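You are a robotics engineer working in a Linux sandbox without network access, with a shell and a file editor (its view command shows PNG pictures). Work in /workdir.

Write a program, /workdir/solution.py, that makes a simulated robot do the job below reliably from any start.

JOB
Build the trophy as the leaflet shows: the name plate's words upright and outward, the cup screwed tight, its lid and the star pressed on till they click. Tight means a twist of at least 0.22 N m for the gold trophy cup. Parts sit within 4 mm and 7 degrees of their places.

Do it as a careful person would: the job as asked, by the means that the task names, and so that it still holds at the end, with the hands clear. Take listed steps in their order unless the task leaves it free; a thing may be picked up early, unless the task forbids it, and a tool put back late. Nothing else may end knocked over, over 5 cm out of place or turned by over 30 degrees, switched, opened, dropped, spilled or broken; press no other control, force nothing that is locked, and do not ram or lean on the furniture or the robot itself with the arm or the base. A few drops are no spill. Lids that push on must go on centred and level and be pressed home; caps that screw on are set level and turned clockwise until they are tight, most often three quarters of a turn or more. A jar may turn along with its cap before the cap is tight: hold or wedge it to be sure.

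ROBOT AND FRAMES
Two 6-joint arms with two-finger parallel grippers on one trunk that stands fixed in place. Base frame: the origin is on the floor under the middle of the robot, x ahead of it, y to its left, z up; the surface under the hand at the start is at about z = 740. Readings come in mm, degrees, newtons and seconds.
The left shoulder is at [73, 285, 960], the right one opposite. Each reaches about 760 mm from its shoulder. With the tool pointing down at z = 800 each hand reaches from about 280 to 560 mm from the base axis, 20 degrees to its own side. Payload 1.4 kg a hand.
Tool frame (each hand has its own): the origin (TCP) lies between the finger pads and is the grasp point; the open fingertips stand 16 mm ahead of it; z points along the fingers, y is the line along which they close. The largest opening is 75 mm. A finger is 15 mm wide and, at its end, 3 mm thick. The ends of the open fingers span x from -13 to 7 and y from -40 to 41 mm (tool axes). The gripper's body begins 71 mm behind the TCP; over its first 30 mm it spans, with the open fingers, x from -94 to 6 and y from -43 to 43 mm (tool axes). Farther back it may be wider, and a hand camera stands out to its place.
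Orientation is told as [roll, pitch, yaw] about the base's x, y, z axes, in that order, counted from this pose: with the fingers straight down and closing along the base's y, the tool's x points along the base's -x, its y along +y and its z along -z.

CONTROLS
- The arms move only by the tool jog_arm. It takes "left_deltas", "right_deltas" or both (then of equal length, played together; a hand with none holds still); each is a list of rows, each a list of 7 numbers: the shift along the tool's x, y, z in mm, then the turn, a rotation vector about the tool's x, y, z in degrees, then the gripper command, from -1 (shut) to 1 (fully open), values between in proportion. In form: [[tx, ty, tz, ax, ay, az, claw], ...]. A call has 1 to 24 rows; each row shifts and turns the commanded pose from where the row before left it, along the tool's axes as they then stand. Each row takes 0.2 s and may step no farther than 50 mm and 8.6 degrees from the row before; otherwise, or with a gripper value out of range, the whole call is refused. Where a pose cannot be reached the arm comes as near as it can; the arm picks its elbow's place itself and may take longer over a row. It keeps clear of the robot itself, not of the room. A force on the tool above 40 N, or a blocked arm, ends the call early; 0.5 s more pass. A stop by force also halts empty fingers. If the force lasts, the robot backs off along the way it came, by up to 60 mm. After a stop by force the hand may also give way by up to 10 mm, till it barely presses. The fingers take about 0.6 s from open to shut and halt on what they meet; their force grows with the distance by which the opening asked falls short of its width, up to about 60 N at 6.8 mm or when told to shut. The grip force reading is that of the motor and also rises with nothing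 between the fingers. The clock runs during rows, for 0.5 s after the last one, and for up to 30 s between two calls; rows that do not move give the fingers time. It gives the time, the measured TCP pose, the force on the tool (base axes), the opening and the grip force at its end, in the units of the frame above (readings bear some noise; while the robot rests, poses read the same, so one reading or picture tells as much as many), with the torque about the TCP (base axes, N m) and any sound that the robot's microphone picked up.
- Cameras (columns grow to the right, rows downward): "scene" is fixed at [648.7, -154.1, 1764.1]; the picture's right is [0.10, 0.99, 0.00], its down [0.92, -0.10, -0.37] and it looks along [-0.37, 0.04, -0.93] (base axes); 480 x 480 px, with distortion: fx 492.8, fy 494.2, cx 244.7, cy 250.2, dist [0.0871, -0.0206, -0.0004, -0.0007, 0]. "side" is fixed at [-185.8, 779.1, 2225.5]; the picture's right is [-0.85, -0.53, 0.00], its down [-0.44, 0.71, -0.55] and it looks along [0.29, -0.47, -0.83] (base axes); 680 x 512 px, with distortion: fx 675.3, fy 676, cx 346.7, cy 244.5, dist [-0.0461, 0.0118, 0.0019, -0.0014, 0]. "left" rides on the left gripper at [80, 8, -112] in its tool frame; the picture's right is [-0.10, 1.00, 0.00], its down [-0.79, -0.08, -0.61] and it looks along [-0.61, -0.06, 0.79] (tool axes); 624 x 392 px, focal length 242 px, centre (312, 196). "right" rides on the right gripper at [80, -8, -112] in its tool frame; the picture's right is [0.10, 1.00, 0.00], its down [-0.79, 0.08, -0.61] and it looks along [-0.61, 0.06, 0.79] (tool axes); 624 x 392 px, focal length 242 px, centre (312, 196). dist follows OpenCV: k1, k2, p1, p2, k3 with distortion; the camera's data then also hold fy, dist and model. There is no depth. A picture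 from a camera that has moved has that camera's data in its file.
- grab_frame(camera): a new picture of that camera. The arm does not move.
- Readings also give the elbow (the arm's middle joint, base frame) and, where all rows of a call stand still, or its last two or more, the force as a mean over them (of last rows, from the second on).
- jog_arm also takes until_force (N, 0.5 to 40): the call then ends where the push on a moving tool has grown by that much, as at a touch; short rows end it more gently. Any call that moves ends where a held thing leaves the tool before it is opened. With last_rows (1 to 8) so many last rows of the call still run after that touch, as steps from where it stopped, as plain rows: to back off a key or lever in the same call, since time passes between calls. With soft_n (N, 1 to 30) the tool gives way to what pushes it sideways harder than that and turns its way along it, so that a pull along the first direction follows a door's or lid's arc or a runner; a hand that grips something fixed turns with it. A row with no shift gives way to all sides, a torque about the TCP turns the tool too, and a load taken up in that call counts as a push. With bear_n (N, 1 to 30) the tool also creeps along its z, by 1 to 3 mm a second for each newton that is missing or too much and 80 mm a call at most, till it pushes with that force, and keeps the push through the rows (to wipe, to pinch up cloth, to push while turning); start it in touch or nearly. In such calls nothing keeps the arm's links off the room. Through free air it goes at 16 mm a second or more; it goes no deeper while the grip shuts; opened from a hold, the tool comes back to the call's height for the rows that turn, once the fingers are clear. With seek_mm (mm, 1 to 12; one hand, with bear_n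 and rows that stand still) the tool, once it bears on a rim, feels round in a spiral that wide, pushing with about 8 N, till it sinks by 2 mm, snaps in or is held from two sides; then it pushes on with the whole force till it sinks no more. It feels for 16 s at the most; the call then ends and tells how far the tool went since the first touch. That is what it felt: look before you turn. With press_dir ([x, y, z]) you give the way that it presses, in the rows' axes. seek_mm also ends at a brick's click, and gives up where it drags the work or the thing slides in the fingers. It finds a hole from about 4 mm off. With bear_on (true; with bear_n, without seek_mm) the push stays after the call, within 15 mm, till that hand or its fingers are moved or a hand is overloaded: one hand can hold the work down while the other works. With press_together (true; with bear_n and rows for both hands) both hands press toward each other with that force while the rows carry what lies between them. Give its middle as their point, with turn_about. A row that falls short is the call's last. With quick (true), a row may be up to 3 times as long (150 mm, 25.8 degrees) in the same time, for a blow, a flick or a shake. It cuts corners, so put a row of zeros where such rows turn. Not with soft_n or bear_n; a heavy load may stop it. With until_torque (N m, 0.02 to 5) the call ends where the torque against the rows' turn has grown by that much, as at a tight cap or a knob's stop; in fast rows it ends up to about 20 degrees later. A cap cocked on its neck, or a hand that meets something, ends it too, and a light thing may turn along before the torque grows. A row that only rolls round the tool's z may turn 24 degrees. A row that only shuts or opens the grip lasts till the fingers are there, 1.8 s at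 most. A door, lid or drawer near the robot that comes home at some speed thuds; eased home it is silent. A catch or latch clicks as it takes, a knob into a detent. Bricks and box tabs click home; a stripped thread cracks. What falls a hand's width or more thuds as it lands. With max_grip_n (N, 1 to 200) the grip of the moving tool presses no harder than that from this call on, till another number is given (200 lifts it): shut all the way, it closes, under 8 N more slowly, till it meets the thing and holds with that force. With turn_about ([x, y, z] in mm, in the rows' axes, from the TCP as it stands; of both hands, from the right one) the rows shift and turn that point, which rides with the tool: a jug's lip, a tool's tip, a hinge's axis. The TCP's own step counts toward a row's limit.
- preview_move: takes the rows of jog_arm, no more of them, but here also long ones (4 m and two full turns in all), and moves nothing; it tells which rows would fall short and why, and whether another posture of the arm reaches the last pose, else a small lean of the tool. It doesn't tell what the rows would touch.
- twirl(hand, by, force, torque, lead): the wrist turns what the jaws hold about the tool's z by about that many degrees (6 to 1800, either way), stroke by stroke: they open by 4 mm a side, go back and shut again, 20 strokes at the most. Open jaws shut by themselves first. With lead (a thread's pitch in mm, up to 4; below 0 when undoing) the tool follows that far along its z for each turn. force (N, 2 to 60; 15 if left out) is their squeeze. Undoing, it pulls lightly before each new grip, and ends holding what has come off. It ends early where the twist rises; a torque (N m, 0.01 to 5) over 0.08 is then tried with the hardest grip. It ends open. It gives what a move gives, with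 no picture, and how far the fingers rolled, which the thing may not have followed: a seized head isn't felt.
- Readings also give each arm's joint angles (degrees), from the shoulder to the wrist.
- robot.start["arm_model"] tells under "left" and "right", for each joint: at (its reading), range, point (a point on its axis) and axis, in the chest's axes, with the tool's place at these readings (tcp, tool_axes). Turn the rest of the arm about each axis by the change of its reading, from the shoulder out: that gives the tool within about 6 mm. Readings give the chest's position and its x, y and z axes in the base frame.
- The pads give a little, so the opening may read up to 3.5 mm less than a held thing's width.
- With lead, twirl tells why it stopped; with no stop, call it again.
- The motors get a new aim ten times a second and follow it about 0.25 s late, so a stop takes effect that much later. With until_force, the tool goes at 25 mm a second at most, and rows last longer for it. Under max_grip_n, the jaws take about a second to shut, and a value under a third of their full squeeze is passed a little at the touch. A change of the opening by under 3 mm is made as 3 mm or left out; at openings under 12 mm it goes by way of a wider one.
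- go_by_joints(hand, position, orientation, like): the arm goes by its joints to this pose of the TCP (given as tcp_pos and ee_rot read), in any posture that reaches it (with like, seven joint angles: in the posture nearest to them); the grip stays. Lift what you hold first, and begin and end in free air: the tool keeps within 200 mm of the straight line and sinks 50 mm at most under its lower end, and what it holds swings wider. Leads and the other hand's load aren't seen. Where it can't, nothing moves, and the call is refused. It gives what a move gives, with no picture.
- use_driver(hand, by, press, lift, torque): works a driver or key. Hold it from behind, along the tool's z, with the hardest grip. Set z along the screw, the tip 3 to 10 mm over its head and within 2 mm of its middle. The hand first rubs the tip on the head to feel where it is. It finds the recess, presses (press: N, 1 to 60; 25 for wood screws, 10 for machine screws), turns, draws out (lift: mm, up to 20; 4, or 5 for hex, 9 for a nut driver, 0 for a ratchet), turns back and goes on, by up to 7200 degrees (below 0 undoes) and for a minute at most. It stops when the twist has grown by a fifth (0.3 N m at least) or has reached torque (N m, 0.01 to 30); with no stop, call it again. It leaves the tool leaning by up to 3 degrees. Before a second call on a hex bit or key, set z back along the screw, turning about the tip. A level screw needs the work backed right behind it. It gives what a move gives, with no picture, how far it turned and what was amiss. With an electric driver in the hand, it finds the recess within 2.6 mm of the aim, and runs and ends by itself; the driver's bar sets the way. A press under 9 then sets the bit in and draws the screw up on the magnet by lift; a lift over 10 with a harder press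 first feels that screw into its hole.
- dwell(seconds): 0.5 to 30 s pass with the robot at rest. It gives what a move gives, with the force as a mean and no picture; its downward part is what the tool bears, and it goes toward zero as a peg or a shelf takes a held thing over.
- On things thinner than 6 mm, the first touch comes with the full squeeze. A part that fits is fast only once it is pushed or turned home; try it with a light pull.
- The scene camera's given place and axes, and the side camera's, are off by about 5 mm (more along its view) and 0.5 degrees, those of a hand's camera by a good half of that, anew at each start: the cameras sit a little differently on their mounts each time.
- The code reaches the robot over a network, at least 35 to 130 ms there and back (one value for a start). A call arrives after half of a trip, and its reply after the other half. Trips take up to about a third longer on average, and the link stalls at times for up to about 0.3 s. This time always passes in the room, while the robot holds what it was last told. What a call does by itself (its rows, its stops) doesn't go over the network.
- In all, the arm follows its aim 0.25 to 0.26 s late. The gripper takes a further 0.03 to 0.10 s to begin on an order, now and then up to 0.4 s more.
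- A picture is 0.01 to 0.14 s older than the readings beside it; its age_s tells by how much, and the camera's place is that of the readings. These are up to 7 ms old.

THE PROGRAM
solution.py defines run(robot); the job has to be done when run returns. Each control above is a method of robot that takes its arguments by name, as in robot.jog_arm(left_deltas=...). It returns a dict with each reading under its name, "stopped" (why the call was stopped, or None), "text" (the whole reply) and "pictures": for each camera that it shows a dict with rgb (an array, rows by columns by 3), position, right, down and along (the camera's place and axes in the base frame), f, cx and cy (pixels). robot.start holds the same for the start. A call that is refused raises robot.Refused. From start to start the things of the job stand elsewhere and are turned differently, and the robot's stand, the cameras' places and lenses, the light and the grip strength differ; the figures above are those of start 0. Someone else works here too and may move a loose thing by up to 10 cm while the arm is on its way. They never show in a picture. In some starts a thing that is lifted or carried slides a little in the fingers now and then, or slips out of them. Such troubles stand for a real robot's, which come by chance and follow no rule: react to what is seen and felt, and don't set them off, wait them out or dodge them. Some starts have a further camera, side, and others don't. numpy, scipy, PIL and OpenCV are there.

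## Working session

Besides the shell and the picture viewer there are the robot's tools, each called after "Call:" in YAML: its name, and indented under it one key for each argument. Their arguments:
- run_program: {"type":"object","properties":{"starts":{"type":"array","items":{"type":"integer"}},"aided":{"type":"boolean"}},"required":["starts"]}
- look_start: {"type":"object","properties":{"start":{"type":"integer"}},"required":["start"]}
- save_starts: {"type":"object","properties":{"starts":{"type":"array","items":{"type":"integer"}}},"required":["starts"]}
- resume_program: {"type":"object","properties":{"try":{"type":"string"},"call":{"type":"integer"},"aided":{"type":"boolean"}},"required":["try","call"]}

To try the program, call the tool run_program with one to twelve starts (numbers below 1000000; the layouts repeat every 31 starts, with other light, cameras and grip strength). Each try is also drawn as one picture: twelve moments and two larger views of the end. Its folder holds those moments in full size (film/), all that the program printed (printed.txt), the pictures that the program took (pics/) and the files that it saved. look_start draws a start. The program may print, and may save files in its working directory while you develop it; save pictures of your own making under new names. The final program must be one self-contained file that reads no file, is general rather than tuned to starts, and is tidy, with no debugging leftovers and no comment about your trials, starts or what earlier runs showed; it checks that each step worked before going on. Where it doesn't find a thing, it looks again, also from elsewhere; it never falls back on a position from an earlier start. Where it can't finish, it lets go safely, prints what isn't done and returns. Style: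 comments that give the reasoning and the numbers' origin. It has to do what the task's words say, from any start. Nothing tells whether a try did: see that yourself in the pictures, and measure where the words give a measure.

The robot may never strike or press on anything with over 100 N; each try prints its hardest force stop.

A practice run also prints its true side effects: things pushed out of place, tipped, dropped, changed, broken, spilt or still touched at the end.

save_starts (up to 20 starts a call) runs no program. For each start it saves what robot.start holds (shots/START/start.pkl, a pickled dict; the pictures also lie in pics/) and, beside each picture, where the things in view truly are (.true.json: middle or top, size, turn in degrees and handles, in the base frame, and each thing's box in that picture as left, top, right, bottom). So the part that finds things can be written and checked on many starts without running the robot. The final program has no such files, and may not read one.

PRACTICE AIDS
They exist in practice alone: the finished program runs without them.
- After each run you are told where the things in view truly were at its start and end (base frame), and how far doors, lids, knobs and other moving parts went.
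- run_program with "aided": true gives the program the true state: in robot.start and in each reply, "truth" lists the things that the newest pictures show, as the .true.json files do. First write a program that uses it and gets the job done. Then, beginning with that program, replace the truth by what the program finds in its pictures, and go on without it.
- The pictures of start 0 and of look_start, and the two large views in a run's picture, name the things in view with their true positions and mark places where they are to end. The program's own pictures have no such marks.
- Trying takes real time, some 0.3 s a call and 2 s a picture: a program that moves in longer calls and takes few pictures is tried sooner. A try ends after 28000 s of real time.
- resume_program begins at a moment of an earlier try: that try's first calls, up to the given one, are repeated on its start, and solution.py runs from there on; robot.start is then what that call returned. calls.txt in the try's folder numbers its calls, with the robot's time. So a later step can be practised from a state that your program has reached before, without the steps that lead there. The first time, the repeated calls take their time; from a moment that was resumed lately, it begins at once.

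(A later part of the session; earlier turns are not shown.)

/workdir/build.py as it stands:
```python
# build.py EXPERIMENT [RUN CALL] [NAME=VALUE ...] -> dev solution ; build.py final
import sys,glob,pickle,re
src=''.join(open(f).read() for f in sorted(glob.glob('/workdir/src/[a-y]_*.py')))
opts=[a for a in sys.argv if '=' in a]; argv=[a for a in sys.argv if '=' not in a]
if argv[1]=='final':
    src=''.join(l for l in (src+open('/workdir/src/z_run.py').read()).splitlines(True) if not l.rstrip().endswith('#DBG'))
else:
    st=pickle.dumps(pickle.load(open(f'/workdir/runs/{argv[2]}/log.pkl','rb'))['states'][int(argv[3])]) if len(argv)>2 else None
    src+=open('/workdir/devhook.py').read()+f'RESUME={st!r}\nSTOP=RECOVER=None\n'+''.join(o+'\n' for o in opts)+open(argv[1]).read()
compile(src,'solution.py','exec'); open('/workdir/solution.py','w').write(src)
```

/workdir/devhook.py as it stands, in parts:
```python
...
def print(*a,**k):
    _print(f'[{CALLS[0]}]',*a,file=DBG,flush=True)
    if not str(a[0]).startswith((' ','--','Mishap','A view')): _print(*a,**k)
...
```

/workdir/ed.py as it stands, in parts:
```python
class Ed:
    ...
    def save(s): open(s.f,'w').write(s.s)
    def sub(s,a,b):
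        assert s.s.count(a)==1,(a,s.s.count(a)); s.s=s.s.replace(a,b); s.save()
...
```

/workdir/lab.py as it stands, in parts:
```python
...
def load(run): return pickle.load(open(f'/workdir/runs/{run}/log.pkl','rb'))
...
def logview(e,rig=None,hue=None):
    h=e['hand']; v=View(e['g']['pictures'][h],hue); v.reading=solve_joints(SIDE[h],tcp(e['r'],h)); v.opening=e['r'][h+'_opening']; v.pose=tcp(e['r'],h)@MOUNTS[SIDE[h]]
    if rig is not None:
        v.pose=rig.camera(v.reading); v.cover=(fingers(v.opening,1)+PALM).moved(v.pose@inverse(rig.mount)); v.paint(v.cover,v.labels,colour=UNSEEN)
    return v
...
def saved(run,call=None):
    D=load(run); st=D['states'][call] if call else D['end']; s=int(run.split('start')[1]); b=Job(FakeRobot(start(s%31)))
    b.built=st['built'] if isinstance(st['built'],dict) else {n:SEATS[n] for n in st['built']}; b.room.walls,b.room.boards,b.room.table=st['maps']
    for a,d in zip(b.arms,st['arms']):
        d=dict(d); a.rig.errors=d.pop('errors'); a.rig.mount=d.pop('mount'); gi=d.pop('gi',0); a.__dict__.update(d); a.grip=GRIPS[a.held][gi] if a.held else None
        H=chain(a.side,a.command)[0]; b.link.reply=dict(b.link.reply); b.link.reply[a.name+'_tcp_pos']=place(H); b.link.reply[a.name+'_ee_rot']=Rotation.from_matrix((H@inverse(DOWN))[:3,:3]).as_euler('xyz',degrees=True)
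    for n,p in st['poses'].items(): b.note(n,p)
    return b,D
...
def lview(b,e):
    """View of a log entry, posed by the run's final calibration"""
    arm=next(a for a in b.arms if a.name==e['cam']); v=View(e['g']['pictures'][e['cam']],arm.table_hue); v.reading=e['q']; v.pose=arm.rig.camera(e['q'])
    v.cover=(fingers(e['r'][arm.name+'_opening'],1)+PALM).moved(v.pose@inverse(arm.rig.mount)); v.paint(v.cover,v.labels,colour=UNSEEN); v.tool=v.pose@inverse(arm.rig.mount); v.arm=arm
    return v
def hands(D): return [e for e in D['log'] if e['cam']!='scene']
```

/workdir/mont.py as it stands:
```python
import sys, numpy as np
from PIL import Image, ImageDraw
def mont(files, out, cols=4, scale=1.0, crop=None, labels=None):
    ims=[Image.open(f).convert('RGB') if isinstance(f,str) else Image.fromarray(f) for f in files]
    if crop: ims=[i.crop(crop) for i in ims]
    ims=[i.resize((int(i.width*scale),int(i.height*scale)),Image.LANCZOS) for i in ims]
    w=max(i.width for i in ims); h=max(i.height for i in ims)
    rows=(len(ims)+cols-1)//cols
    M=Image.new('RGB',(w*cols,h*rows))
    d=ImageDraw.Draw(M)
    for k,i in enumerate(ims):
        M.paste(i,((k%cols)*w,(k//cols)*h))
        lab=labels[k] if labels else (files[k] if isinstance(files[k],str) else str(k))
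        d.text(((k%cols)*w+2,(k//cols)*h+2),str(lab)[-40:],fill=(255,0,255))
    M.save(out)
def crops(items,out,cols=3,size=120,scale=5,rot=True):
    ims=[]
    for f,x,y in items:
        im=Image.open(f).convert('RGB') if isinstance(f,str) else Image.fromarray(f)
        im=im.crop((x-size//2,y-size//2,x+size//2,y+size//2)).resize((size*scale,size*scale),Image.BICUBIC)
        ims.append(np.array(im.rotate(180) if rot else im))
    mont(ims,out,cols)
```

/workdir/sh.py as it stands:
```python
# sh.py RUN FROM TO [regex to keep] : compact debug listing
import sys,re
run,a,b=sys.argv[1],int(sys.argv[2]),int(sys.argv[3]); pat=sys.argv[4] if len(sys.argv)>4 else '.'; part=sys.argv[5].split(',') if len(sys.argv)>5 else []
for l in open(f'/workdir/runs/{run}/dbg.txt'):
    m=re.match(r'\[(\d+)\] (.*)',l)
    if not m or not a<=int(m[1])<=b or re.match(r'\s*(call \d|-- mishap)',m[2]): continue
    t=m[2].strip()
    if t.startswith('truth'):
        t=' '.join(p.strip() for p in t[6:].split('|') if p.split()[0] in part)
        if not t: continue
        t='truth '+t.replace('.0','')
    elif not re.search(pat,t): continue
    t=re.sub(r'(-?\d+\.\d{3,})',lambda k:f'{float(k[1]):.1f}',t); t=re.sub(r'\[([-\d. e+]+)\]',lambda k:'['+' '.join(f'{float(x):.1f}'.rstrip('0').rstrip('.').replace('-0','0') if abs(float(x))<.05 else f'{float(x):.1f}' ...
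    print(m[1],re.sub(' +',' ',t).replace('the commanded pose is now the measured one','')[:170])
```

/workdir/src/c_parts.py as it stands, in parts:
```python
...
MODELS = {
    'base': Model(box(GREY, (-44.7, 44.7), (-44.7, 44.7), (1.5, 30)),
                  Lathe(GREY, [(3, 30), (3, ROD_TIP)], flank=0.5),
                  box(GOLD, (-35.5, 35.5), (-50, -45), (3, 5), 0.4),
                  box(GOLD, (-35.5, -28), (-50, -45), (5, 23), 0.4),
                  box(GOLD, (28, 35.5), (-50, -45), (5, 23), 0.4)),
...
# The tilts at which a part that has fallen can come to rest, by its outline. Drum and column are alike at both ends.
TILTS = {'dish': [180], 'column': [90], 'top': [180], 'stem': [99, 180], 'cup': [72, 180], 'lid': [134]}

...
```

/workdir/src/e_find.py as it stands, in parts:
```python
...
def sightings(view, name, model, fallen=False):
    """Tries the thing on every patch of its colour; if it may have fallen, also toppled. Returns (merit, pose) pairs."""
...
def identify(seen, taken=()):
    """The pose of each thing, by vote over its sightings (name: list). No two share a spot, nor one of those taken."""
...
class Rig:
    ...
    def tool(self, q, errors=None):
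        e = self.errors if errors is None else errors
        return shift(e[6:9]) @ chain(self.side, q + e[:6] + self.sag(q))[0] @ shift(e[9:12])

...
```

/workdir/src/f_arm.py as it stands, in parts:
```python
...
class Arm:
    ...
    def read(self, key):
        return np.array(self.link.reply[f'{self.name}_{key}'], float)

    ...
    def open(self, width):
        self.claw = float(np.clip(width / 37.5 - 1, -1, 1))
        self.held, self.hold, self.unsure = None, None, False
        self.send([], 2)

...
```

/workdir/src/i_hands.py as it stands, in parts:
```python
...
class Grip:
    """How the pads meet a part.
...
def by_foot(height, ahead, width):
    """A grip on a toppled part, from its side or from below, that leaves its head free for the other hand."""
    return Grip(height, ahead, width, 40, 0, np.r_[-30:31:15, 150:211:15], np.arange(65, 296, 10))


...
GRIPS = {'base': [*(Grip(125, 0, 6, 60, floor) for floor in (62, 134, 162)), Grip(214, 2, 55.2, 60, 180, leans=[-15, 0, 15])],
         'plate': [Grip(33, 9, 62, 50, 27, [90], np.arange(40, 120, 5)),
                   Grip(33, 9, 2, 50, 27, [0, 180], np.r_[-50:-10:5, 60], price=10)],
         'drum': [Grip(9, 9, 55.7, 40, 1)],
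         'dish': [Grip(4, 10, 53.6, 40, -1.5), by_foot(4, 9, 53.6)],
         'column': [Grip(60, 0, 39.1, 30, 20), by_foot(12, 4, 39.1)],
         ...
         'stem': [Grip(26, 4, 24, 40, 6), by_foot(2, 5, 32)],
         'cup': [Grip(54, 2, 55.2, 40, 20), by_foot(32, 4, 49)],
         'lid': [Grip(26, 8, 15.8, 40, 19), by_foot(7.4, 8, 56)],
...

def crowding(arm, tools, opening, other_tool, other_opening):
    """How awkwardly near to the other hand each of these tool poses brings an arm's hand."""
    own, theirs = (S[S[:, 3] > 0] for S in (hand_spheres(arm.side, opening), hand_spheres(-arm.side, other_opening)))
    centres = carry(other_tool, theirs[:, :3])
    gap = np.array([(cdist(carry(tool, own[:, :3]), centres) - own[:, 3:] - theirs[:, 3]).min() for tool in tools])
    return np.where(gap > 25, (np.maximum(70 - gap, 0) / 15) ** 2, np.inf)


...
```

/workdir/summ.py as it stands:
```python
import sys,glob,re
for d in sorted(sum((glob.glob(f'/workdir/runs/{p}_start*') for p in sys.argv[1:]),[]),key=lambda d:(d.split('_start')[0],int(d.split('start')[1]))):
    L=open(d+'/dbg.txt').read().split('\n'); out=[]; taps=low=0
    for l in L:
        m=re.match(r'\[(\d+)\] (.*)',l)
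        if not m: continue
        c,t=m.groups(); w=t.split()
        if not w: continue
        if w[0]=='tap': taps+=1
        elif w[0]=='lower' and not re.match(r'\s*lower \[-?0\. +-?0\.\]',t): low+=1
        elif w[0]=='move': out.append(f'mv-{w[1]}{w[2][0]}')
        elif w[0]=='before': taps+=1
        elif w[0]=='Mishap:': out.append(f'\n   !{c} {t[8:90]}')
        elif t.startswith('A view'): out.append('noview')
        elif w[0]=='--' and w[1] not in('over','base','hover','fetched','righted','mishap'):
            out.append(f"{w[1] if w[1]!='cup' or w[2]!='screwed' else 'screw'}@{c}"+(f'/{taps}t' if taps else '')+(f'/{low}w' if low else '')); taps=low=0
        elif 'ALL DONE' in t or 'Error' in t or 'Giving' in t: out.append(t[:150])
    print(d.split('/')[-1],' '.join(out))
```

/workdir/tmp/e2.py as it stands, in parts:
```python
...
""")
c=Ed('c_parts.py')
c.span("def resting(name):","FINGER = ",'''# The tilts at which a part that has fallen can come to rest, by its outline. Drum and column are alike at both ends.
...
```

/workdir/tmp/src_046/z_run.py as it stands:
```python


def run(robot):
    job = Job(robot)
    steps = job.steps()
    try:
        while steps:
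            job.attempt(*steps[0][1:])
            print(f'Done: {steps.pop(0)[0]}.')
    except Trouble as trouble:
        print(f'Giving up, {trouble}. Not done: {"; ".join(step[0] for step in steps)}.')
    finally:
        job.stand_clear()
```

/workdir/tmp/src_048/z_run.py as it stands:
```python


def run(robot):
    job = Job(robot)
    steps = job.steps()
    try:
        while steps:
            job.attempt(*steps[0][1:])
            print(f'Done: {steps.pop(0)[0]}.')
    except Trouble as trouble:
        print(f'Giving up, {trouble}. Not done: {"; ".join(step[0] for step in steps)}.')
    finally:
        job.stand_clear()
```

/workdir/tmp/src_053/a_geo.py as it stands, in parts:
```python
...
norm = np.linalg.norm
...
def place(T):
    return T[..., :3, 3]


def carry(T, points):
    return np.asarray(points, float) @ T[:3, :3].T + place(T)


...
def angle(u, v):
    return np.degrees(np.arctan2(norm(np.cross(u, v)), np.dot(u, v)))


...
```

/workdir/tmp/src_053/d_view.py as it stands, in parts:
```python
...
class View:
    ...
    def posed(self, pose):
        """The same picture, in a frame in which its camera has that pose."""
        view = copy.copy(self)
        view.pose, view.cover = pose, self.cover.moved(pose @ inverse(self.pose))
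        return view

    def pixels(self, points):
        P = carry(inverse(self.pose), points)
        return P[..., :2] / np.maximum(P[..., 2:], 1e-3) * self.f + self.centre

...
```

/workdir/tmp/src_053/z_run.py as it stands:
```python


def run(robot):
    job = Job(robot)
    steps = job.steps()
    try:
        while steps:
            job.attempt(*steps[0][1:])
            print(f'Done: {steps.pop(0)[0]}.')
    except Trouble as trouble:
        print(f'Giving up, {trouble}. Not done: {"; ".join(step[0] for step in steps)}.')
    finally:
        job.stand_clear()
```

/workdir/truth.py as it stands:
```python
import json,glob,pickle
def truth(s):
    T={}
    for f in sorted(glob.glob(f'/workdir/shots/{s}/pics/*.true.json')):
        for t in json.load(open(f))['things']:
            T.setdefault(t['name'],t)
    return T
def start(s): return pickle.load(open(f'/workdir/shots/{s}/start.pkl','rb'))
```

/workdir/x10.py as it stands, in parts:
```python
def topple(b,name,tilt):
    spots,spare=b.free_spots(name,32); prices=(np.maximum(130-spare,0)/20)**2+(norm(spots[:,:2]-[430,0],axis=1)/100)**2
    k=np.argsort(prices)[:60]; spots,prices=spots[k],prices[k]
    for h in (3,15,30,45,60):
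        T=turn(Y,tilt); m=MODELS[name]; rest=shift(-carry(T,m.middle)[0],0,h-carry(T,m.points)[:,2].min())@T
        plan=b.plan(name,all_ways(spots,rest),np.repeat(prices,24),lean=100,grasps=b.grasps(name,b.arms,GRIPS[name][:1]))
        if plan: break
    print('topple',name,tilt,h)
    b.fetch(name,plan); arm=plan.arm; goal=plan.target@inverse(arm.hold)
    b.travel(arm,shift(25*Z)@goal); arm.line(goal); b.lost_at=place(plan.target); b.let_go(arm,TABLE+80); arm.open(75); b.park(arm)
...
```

```bash
cd /workdir; python sh.py 054_start17 0 600 'Mishap|pass|held out|stock|shut|topple|found|move' | cut -c1-150 | head -70; python - <<'EOF'
from lab import *
D=load('054_start17')
print([(e['call'],e['cam'][0],len(e['g'].get('truth') or [])) for e in D['log']][::3])
EOF
```

```text
107 topple column 90 3
117 shut column 38.0 [-0.3 -0.4 0.4] [-0.2 -0.2 0]
127 -- toppled column call 127 clock 248.0 cpu 1
137 stock ['column', 'cup'] {'column': array([507.76, 99.12, 759.55])}
139 found column [483.2 74.2 759.5] 90 truth [489.0, 72.0, 760.0] 90
139 pass 12.6 [304.9 158.9 861.4] [3.5 28.6 116.3 55.5 49.9 58.7] [54.7 17.2 125.9 -15.1 83.2 85.6]
149 shut column 38.0 [1.8 -1.3 1.5] [-0.1 -0.3 0]
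157 held out 0.7 [-2.2 -0.4 -0.3] [-0.4 0 0]
161 held out 0.68 [-0.1 -0.1 -0.1] [-0.7 0 0]
167 shut column 38.4 [0 0.4 0] [0.2 -0.1 0]
172 -- passed call 172 clock 317.9 cpu 6
172 move column right 2.6 [320 140 740] -135.0 0.9
182 topple stem 95 3
193 shut stem 21.7 [0.8 1.5 0.8] [0.4 -0.2 0.8]
203 -- toppled stem call 203 clock 370.8 cpu 7
213 stock ['stem', 'cup'] {'stem': array([475.06, 67.55, 756.38])}
215 found stem [478.7 54.2 754.2] 99 truth [539.0, -72.0, 754.0] 0
215 pass 14.4 [272.1 60.6 959.6] [47.5 -35.1 157.8 -12.5 86.4 -10.3] [36.6 25.6 89 51.5 41.1 34.3]
227 shut stem 28.9 [-0.2 1.1 6.4] [0.2 0.1 0]
235 held out 0.84 [0.8 -0.3 -3] [0.8 -0.3 0]
239 held out 0.8 [-1.1 -0.4 0.4] [-0.6 0 0]
246 shut stem 22.4 [0.3 -2.4 2.1] [-0.5 -0.3 -0.2]
251 -- passed call 251 clock 446.1 cpu 13
251 move stem right 3.6 [420 20 740] -30.0 1.0
260 topple cup 75 3
271 shut cup 54.3 [-1 1.7 0.6] [0.4 0.1 -0.1]
283 -- toppled cup call 283 clock 505.6 cpu 14
293 stock ['cup'] {}
300 stock ['cup'] {'cup': array([488.92, 216.73, 753.55])}
300 found cup [481.4 190.2 762.5] 72 truth [343.0, -408.0, 769.0] 0
300 pass 15.1 [307.2 165.2 880.9] [9.1 17.4 118.8 54.5 57.2 68.8] [54.1 24.4 140.3 -56.9 81.3 87.6]
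311 shut cup 54.3 [-1.9 -0.7 -0.4] [-0.1 0.3 -0.1]
313 Mishap: the fingers did not close on the cup as they should.
326 pass 15.2 [302.6 156.6 864] [6.6 24.4 118.2 55.3 48.8 62.5] [54.7 17.2 125.9 -15.1 83.2 85.6]
337 shut cup 54.3 [-2.2 0 0.8] [-0.1 0.6 0.2]
339 Mishap: the fingers did not close on the cup as they should.
352 pass 15.2 [302.6 156.6 864] [6.6 24.4 118.2 55.3 48.8 62.5] [54.7 17.2 125.9 -15.1 83.2 85.6]
363 shut cup 54.0 [-1.1 0.2 -0.4] [-0.1 0.4 0.1]
365 Mishap: the fingers did not close on the cup as they should.
378 pass 15.2 [302.6 156.6 864] [6.6 24.4 118.2 55.3 48.8 62.5] [54.7 17.2 125.9 -15.1 83.2 85.6]
389 shut cup 54.3 [-1.7 0.5 0.2] [0.3 0.6 0]
391 Mishap: the fingers did not close on the cup as they should.
404 pass 15.1 [302.6 156.6 864] [6.6 24.4 118.2 55.3 48.8 62.5] [54.7 17.2 125.9 -15.1 83.2 85.6]
416 shut cup 54.0 [-0.2 -0.9 0.6] [-0.7 0.8 1.2]
418 Mishap: the fingers did not close on the cup as they should.
431 pass 15.2 [302.6 156.6 864] [6.6 24.4 118.2 55.3 48.8 62.5] [54.7 17.2 125.9 -15.1 83.2 85.6]
442 shut cup 54.0 [-1.8 1.4 -0.7] [0 0.3 0]
444 Mishap: the fingers did not close on the cup as they should.
457 pass 15.1 [302.6 156.6 864] [6.6 24.4 118.2 55.3 48.8 62.5] [54.7 17.2 125.9 -15.1 83.2 85.6]
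469 shut cup 54.0 [-0.4 -0.2 0.9] [-0.5 0.5 0.7]
471 Mishap: the fingers did not close on the cup as they should.
484 pass 15.2 [302.6 156.6 864] [6.6 24.4 118.2 55.3 48.8 62.5] [54.7 17.2 125.9 -15.1 83.2 85.6]
496 shut cup 54.0 [0.2 -0.5 1.7] [-0.3 0.1 0.3]
498 Mishap: the fingers did not close on the cup as they should.
507 topple lid 125 60
518 shut lid 14.8 [-1.4 0.6 -0.1] [0.1 0.4 -0.2]
529 -- toppled lid call 529 clock 904.8 cpu 46
539 stock ['lid'] {}
545 stock ['lid'] {'lid': array([ 468.98, -415.07, 766.52])}
545 found lid [472.2 -404.8 756.1] 134 truth [440.0, -358.0, 755.0] 0
545 pass 15.3 [270 100.1 874.3] [62.1 19.6 145.3 -61.1 89.2 0.2] [17.5 20.7 111 55 49.8 2.4]
557 shut lid 54.7 [0.7 0.6 1.3] [-0.1 0.1 0.4]
566 held out 0.8 [0.7 2.2 -3.4] [4.8 1.1 0]
570 held out 0.85 [-0.7 -0.3 0.5] [0.8 0.3 0]
576 shut lid 14.1 [-1.4 0.7 1.2] [0.3 0.3 0]
582 -- passed call 582 clock 990.6 cpu 53
582 move lid left 2.9 [320 260 740] 75.0 0.4
591 topple dish 125 45
[(110, 'l', 11), (133, 'r', 10), (139, 'r', 10), (154, 'l', 11), (172, 'r', 11), (182, 's', 0), (203, 's', 0), (213, 'r', 0), (229, 'l', 0), (239, 'r', 0), (259, 'r', 0), (273, 'r', 0), (291, 'r', 0), (298, 'l', 0), (314, 's', 0), (330, 'l', 0), (352, 'r', 0), (376, 'r', 0), (392, 's', 0), (408, 'l', 0), (431, 'r', 0), (455, 'r', 0), (472, 's', 0), (488, 'l', 0), (520, 'r', 0), (537, 'r', 0), (543, 'r', 0), (559, 'r', 0), (570, 'l', 0), (590, 'l', 0), (603, 'r', 0), (623, 'r', 0), (637, 'r', 0), (647, 'l', 0), (668, 'l', 0)]
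```

View /workdir/runs/054_start17/film.png

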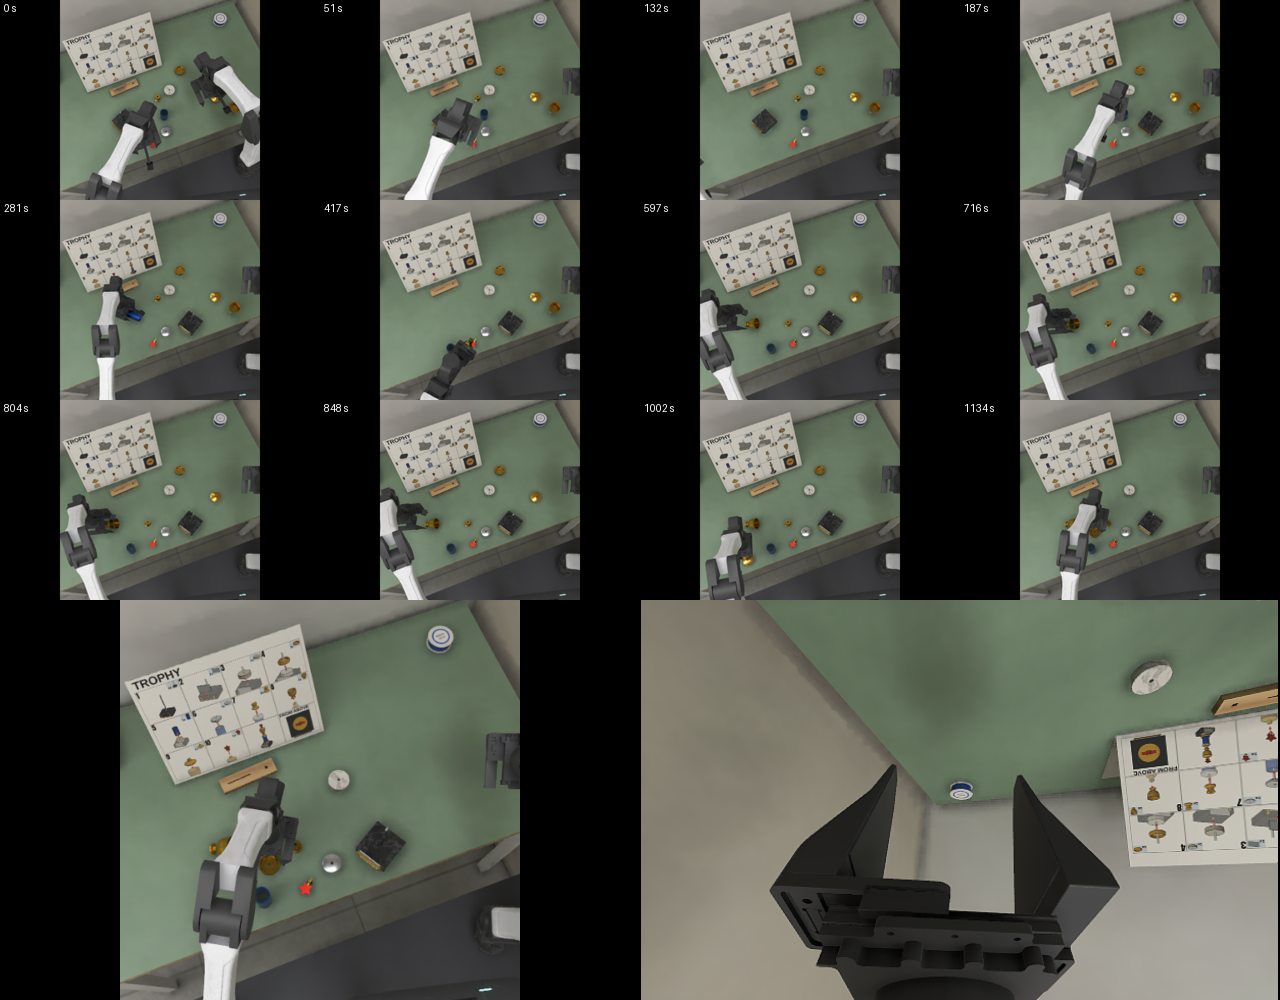

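```bash
cd /workdir; python - <<'EOF'
from lab import *
D=load('054_start17')
for e in D['log']:
    if 170<e['call']<190: print(e['call'],e['cam'],[k for k in e['g'] if k!='pictures'],repr(e['g'].get('truth'))[:100],e['g']['text'][:200])
EOF
python sh.py 054_start17 590 700 'Mishap|pass|held out|stock|shut|topple|found|move|hold' | cut -c1-150 | head -30; cat tmp/crop.py; python tmp/crop.py 054_start17 110 3 304 563 566 570 | tail -1
```

```text
172 right ['stopped', 'text', 'taken', 'truth'] [{'name': 'trophy base', 'centre': [352.0, -177.0, 824.0], 'size': [90.0, 95.0, 169.0], 'yaw': -150. taken
175 right ['stopped', 'text', 'taken', 'truth'] [{'name': 'trophy base', 'centre': [352.0, -177.0, 824.0], 'size': [90.0, 95.0, 169.0], 'yaw': -150. taken
181 right ['stopped', 'text', 'taken', 'truth'] [] taken
182 scene ['stopped', 'text', 'taken', 'truth'] [] taken
185 right ['stopped', 'text', 'taken', 'truth'] [] taken
591 topple dish 125 45
601 shut dish 52.4 [0.3 0.9 2.4] [0 -0.1 0.3]
603 hold dish 0.6 [0.8 0 -1.2] [0 0.5 0] 52.4
612 -- toppled dish call 612 clock 1045.8 cpu 56
625 stock ['dish'] {'dish': array([ 569.61, -399.32, 752. ])}
625 found dish [569.6 -399.3 746] 180 truth [647.0, -239.0, 746.0] 0
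625 pass 21.3 [286.7 -51.2 975] [16.3 20.5 114.5 54.1 22.3 63.2] [49.1 -8.6 146.3 -30.1 82.9 58.2]
635 shut dish 52.4 [-0.7 0 1.8] [-0.1 0.2 -0.1]
637 hold dish 0.83 [0.7 -0.1 -0.5] [0.1 -0.4 -0.1] 52.4
640 hold dish 0.82 [0.8 0.4 -1] [0 1.1 0] 52.4
643 held out 0.7 [-4.5 -2.1 2] [-1.4 0.7 0]
647 held out 0.68 [0.1 -0.5 -0.9] [0.3 -1 0]
654 shut dish 52.8 [0 0.6 0.2] [-0.3 -0.2 -0.2]
659 hold dish 0.65 [0.8 -0.1 -0.7] [0 0.8 0] 52.8
659 -- passed call 659 clock 1120.2 cpu 60
659 move dish left 5.2 [400 100 740] -120.0 0.8
662 hold dish 0.68 [0.4 0 -0.9] [-0.1 0.2 0] 52.8
669 topple top 125 60
669 experiment>topple>fetch AttributeError("'NoneType' object has no attribute 'arm'")
exec(open('/workdir/lab.py').read())
# crop.py RUN HALF SCALE CALL... : crops round the fingertips (or @name), noted poses overlaid after a fresh fit
run=sys.argv[1]; half,scale=int(sys.argv[2]),int(sys.argv[3]); calls=[int(c) for c in sys.argv[4:] if c[0]!='@']; focus=[c[1:] for c in sys.argv[4:] if c[0]=='@']
b,D=saved(run); ims=[]; H=hands(D)
for k,e in enumerate(H):
    if e['call'] in calls:
        v=lview(b,e); b.built=e['built']; nx=H[min(k+1,len(H)-1)]
        items=[(b.model(n),T) for n,T in e['poses'].items()]
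        if e['held']: items.append((b.model(e['held']),v.tool@e['hold']))
        uv=v.pixels(carry(e['poses'][focus[0]],[0,0,15.]) if focus else carry(v.tool,[0,0,25.]))
        ims.append(overlay(v,items,scale,(uv[0],uv[1],half)))
n=max(1500//(2*half*scale),1); ims+=[0*ims[0]]*(-len(ims)%n if len(ims)>n else 0)
from PIL import Image
Image.fromarray(np.vstack([np.hstack(ims[i:i+n]) for i in range(0,len(ims),n)])).save('/workdir/tmp/o.png')
```

View /workdir/tmp/o.png

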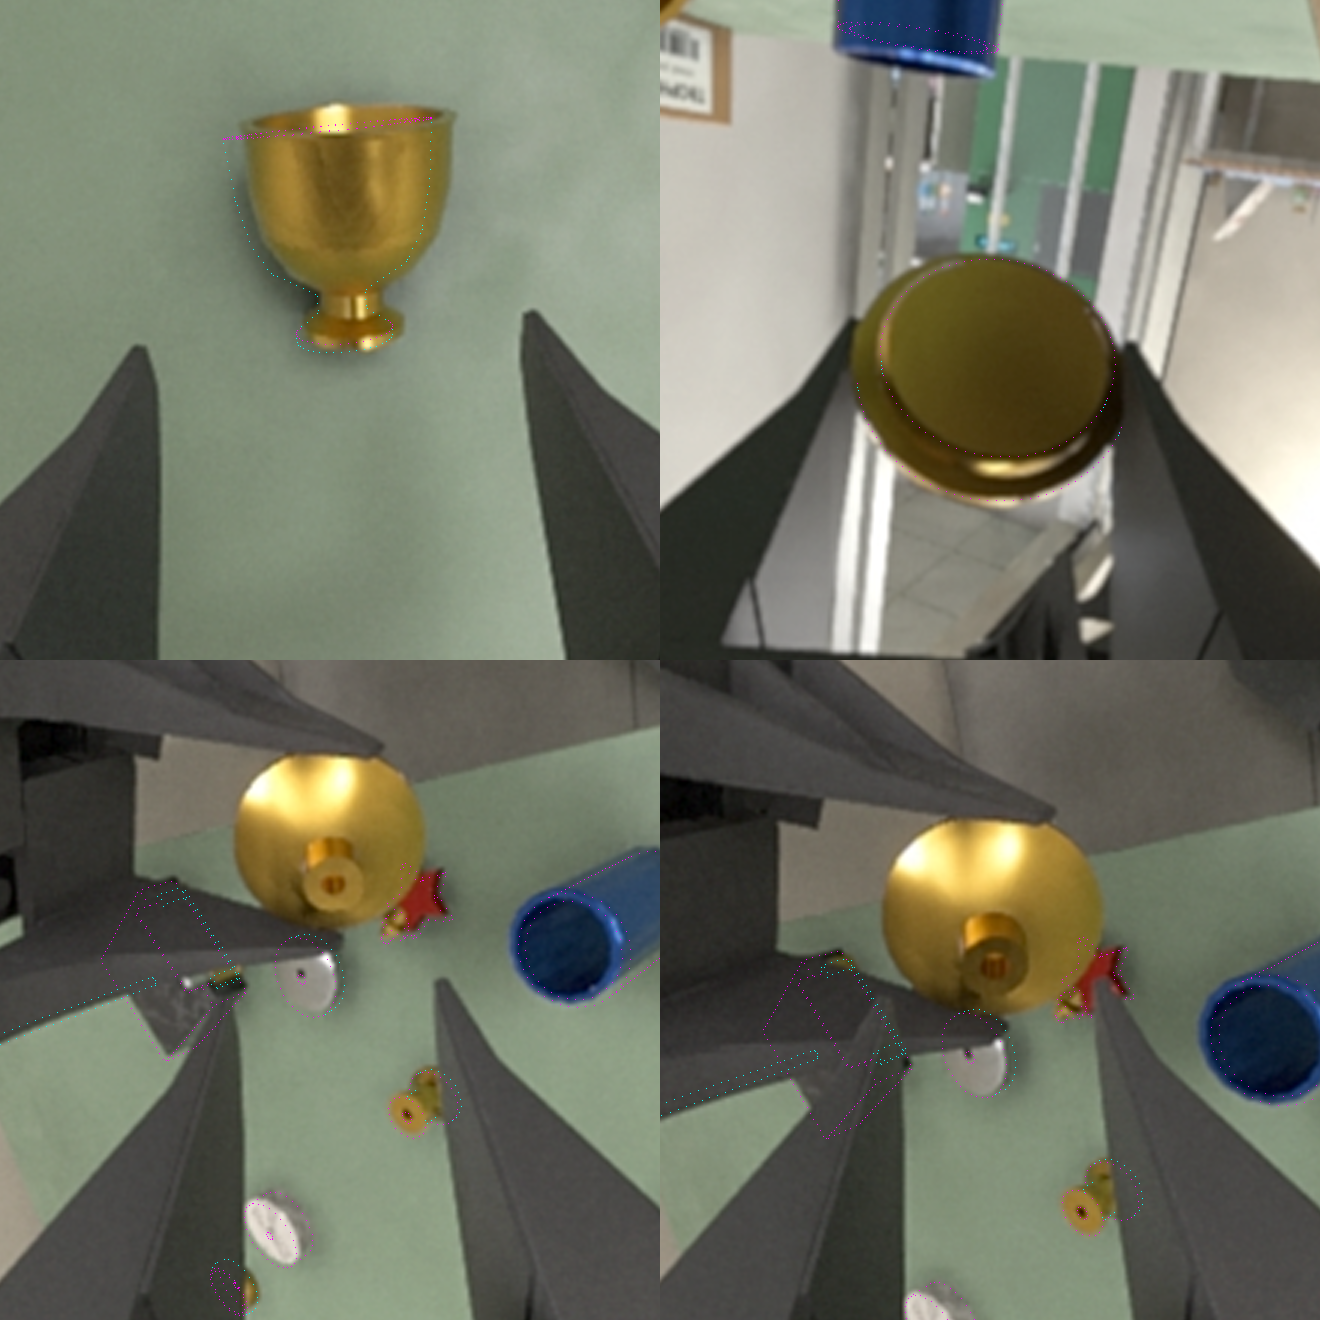

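```bash
cd /workdir; sed -i "s/by_foot(32, 4, 49)/by_foot(34, 4, 53)/" src/i_hands.py; cat > tmp/t21.py <<'EOF'
import sys; sys.path.insert(0,'/workdir')
import lab; from lab import *
lab.mark=lab.tr=lambda *a:None
tot={n:[0,0,0,0] for n in TILTS}
for run in sorted(glob.glob('runs/051_start*')):
    b,D=saved(run[5:],55); views=[lview(b,e) for e in hands(D) if e['call']<=55]
    for name in TILTS:
        res=[]
        for v in views:
            res.append([(m,T) for m,T in sightings(v,name,MODELS[name],True) if m>.5 and norm((carry(T,MODELS[name].middle)-place(b.poses[name]))[:2])<25])
        for r in res:
            for m,T in r: tot[name][int(T[2,2]<.9)]+=1
        for k in range(0,len(res)-2):
            f=identify({name:sum(res[k:k+3],[])})
            if f:
                tot[name][2+int(f[name][2,2]<.9)]+=1
                if f[name][2,2]<.9: print(run,name,k,[(round(float(m),2),round(angle(T[:3,2],Z))) for m,T in sum(res[k:k+3],[])])
print(tot)
EOF
python tmp/t21.py | tail -40
```

```text
runs/051_start15 dish 15 [(0.86, 180)]
runs/051_start15 dish 16 [(0.86, 180)]
runs/051_start15 dish 17 [(0.86, 180)]
{'dish': [144, 5, 172, 3], 'column': [155, 3, 168, 0], 'top': [139, 0, 158, 0], 'stem': [182, 0, 200, 0], 'cup': [118, 2, 175, 0], 'lid': [151, 1, 191, 0]}
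```

```bash
cd /workdir; sed -i "s/(3,15,30,45,60)/(3,15,30,45,60,80,110)/; s/lean=100/lean=120/" x10.py; python summ.py 051 | grep -o "start[0-9]* .*name@[0-9]*" ; python build.py x10.py 051_start9 106 "TESTS=[('cup',75),('top',125),('stem',150),('dish',60),('lid',100),('cup',150),('column',60)]"
```

```text
start9 kit@55 mv-basel name@106
start15 kit@55 mv-baser name@105
start16 kit@55 mv-basel mv-basel name@133
start17 kit@55 mv-basel name@107
start21 kit@55 name@84
start26 kit@55 mv-baser mv-basel name@131
```

Call:
resume_program:
  try: "051_start9"
  call: 106
  aided: true

```text
start 9: the program ran to its end; ended at 427 s after 115 calls; force stops 0; side effects: none; picture: runs/055_start9/film.png
truly, at the start (base frame, mm): trophy base middle [412.0, 34.0, 824.0], turned 174.0 degrees; silver name plate middle [661.0, 16.0, 763.0], turned -73.0 degrees; white marble drum middle [446.0, -225.0, 749.0], turned 159.0 degrees; gold column dish middle [562.0, -49.0, 746.0], turned -163.0 degrees; blue column middle [575.0, 187.0, 775.0], turned -39.0 degrees; silver column top middle [565.0, -454.0, 748.0], turned -41.0 degrees; gold cup stem middle [465.0, -87.0, 754.0], turned 45.0 degrees; gold trophy cup middle [576.0, -311.0, 769.0], turned 152.0 degrees; gold cup lid middle [664.0, -156.0, 755.0], turned 167.0 degrees; red star middle [498.0, 219.0, 746.0], turned -85.0 degrees; parts stand middle [669.0, -8.0, 747.0], turned -73.0 degrees
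truly, at the end (base frame, mm): trophy base middle [417.0, 55.0, 824.0], turned -45.0 degrees; silver name plate middle [387.0, 23.0, 764.0], turned -44.0 degrees; white marble drum middle [446.0, -225.0, 749.0], turned 159.0 degrees; gold column dish middle [562.0, -49.0, 746.0], turned -163.0 degrees; blue column middle [575.0, 187.0, 775.0], turned -39.0 degrees; silver column top middle [534.0, -431.0, 748.0], turned -138.0 degrees; gold cup stem middle [465.0, -87.0, 754.0], turned 45.0 degrees; gold trophy cup middle [379.0, -79.0, 769.0], turned -86.0 degrees; gold cup lid middle [664.0, -156.0, 755.0], turned 167.0 degrees; red star middle [498.0, 219.0, 746.0], turned -85.0 degrees; parts stand middle [669.0, -8.0, 747.0], turned -73.0 degrees
topple cup 75 3
found cup [ 594.36 -294.16  762.52] 72 truth [592.0, -295.0, 764.0] 66
end cup [379.0, -79.0, 769.0] 0
topple top 125 60
found top [ 541.87 -435.5   748.  ] 0 truth [534.0, -431.0, 748.0] 0
topple stem 150 110
experiment>topple>fetch AttributeError("'NoneType' object has no attribute 'arm'")
```

```bash
cd /workdir; python - <<'EOF'
s=open('x10.py').read()
s=s.replace("    for h in (3,15,30,45,60,80,110):\n","    for tilt,h in itertools.product(range(tilt,0,-6),(3,15,30,45,60,80)):\n")
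open('x10.py','w').write(s)
EOF
python build.py x10.py 051_start21 84 "TESTS=[('top',140),('stem',150),('dish',140),('lid',90),('cup',150),('drum',90),('column',60)]"
```

```text
(no output)
```

Call:
resume_program:
  try: "051_start21"
  call: 84
  aided: true

```text
start 21: the program ran to its end; ended at 922 s after 401 calls; force stops 0; side effects: none; picture: runs/056_start21/film.png
truly, at the start (base frame, mm): trophy base middle [410.0, -79.0, 824.0], turned -96.0 degrees; silver name plate middle [623.0, 91.0, 763.0], turned -97.0 degrees; white marble drum middle [544.0, 210.0, 749.0], turned 159.0 degrees; gold column dish middle [548.0, -315.0, 746.0], turned -60.0 degrees; blue column middle [537.0, -49.0, 775.0], turned 159.0 degrees; silver column top middle [432.0, -342.0, 748.0], turned 148.0 degrees; gold cup stem middle [541.0, 39.0, 754.0], turned 3.0 degrees; gold trophy cup middle [598.0, -461.0, 769.0], turned 111.0 degrees; gold cup lid middle [497.0, -197.0, 755.0], turned -87.0 degrees; red star middle [636.0, -95.0, 746.0], turned -34.0 degrees; parts stand middle [621.0, 66.0, 747.0], turned -97.0 degrees
truly, at the end (base frame, mm): trophy base middle [410.0, -79.0, 824.0], turned -96.0 degrees; silver name plate middle [366.0, -75.0, 764.0], turned -96.0 degrees; white marble drum middle [361.0, 297.0, 768.0], turned 15.0 degrees; gold column dish middle [305.0, -350.0, 756.0], turned 121.0 degrees; blue column middle [323.0, 21.0, 775.0], turned 150.0 degrees; silver column top middle [332.0, -327.0, 748.0], turned -11.0 degrees; gold cup stem middle [426.0, 141.0, 754.0], turned -26.0 degrees; gold trophy cup middle [558.0, -158.0, 769.0], turned 3.0 degrees; gold cup lid middle [324.0, 120.0, 755.0], turned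 -49.0 degrees; red star middle [636.0, -95.0, 746.0], turned -34.0 degrees; parts stand middle [618.0, 66.0, 747.0], turned -97.0 degrees
topple top 134 80
FAILED top the right arm stopped: right hand out of reach, approached as far as the arm can
topple stem 138 80
FAILED stem the left arm stopped: stopped in row 3 (left hand): the arm was blocked; the commanded pose is now the measured one
topple dish 134 80
FAILED dish the right arm stopped: right hand out of reach, approached as far as the arm can
topple lid 90 3
found lid [ 354.07 -303.91  756.1 ] 134 truth [342.0, -288.0, 765.0] 105
end lid [324.0, 120.0, 755.0] 0
topple cup 144 80
found cup [ 558.17 -158.73  769.  ] 0 truth [558.0, -158.0, 769.0] 0
topple drum 90 3
found drum [362.4  331.05 749.  ] 0 truth [361.0, 297.0, 768.0] 90
topple column 60 3
found column [649.69 220.88 759.55] 90 truth [656.0, 224.0, 760.0] 90
end column [323.0, 21.0, 775.0] 0
```

```bash
cd /workdir; python - <<'EOF'
from ed import Ed
c=Ed('c_parts.py'); c.sub("TILTS = {'dish': [180], ","TILTS = {'drum': [90], 'dish': [180], ")
i=Ed('i_hands.py'); i.sub("[Grip(9, 9, 55.7, 40, 1)]","[Grip(9, 9, 55.7, 40, 1), by_foot(7, 9, 55.7)]")
from lab import *
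ims=[]
for run in sorted(glob.glob('runs/051_start*')):
    b,D=saved(run[5:]); e=next(e for e in hands(D) if e['held']=='plate'); e=[x for x in hands(D) if x['held']=='plate'][1]
    v=lview(b,e); T=v.tool@e['hold']; g=np.mgrid[42:-4:-.25,-35:35:.25]; P=np.dstack([g[1],-np.ones_like(g[0]),g[0]])
    ims.append(cv2.remap(v.rgb,v.pixels(carry(T,P)).astype(np.float32),None,cv2.INTER_CUBIC).clip(0,255).astype(np.uint8))
    print(run,GRIPS['plate'][0].width,round(angle(e['hold'][:3,2],-Z)),e['r'][e['cam']+'_opening'])
from PIL import Image
Image.fromarray(np.vstack([np.hstack(ims[:5]),np.hstack(ims[5:10])])).save('tmp/o.png')
import json; print([t for t in D['log'][3]['g']['truth'] if 'plate' in t['name'] or 'stand' in t['name']])
EOF
```

```text
runs/051_start12 62 40 60.8
runs/051_start13 62 40 61.1
runs/051_start15 62 40 60.8
runs/051_start16 62 39 60.9
runs/051_start17 62 40 60.8
runs/051_start21 62 40 60.9
runs/051_start25 62 40 60.7
runs/051_start26 62 40 60.8
runs/051_start7 62 55 61.0
runs/051_start9 62 55 60.9
[{'name': 'silver name plate', 'centre': [661.0, 16.0, 763.0], 'size': [62.0, 2.0, 38.0], 'yaw': -73.0, 'tilt': 2, 'foot_top_z': [744.0, 782.0]}]
```

View /workdir/tmp/o.png

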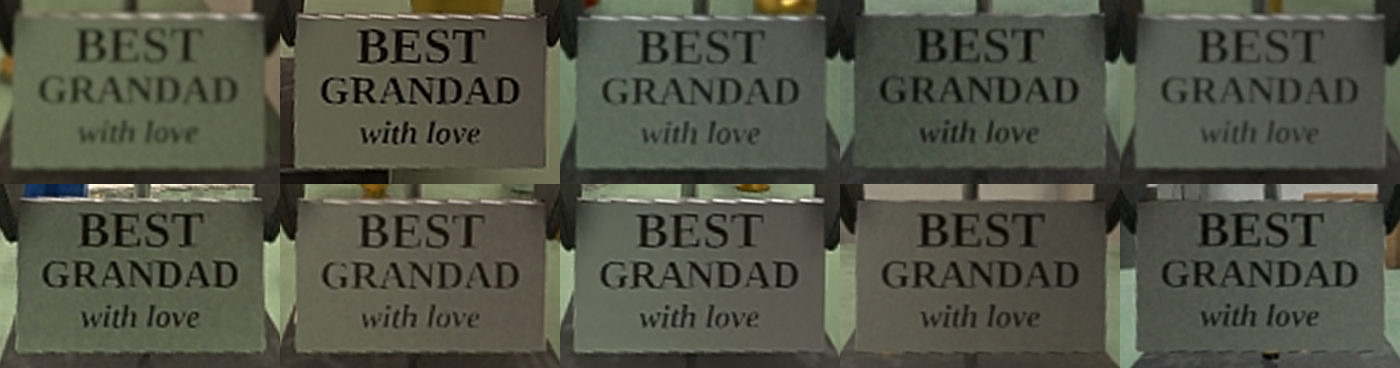

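```bash
cd /workdir; cat > tmp/t22.py <<'EOF'
import sys; sys.path.insert(0,'/workdir')
from lab import *
def rd(v,hold,flip=False):
    z, x = np.mgrid[3:35.1:0.5, -26:26.1:0.5]
    face = cv2.remap(v.rgb.mean(2)+5, v.pixels(carry(hold, np.dstack([x, 0*x - 1, z]))).astype(np.float32), None, cv2.INTER_LINEAR)
    ink = np.maximum(1 - face / cv2.morphologyEx(face, cv2.MORPH_CLOSE, np.ones((15, 15)))-0.06,0)
    return ink.mean(), np.average(z, weights=ink+1e-9) - 19
for run in sorted(glob.glob('runs/05[01]_start*'))+sorted(glob.glob('runs/048_start*')):
    try: b,D=saved(run[5:])
    except Exception as e: continue
    es=[x for x in hands(D) if x['held']=='plate' and x['r'][x['cam']+'_opening']>30][:4]; o=[]
    for e in es:
        v=lview(b,e); v=v.posed(v.arm.rig.mount); o.append('%.3f/%.1f'%rd(v,e['hold']))
    print(run[5:],*o)
EOF
python tmp/t22.py
```

```text
050_start17
050_start18 0.074/2.7 0.064/3.4 0.062/3.8
050_start19 0.092/2.9 0.084/2.9 0.089/3.2 0.088/3.2
050_start20 0.082/3.2 0.074/3.2 0.073/3.3
050_start21 0.115/3.3 0.120/2.8 0.120/3.0
050_start22
050_start23 0.101/1.9 0.086/3.0 0.088/3.1
050_start24 0.087/3.5 0.086/3.1 0.087/2.9
050_start25 0.113/2.8 0.085/3.1 0.090/3.4 0.091/3.4
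050_start26 0.117/2.1 0.091/2.9 0.093/3.2
051_start12 0.072/3.4 0.067/3.3 0.067/3.6 0.066/3.6
051_start13 0.143/2.2 0.130/2.6 0.125/2.8 0.129/2.7
051_start15 0.085/3.5 0.075/3.2 0.077/3.3
051_start16 0.097/3.2 0.092/3.1 0.094/2.9
051_start17 0.074/3.3 0.064/3.6 0.065/3.6
051_start21 0.108/3.4 0.110/2.9 0.117/2.8
051_start25 0.112/3.4 0.084/3.0 0.090/3.1
051_start26 0.119/2.7 0.093/3.1 0.097/3.1
051_start7 0.102/3.0 0.090/3.4 0.083/3.5
051_start9 0.107/3.2 0.099/3.3 0.104/2.8
048_start10 0.145/2.7 0.120/2.6 0.127/2.7
048_start11 0.098/2.6 0.078/3.1 0.082/3.5
048_start12 0.072/3.0 0.066/3.4 0.065/3.2
048_start13 0.147/1.4 0.130/2.6 0.128/2.8
048_start14 0.109/3.2 0.094/3.0 0.095/3.1
048_start15 0.085/3.3 0.074/3.3 0.080/3.5
048_start16
048_start7 0.102/3.0 0.085/3.5 0.089/3.3 0.092/3.3
048_start8 0.103/3.4 0.086/3.0 0.089/2.9
048_start9 0.108/3.2 0.101/3.0 0.102/2.7
```

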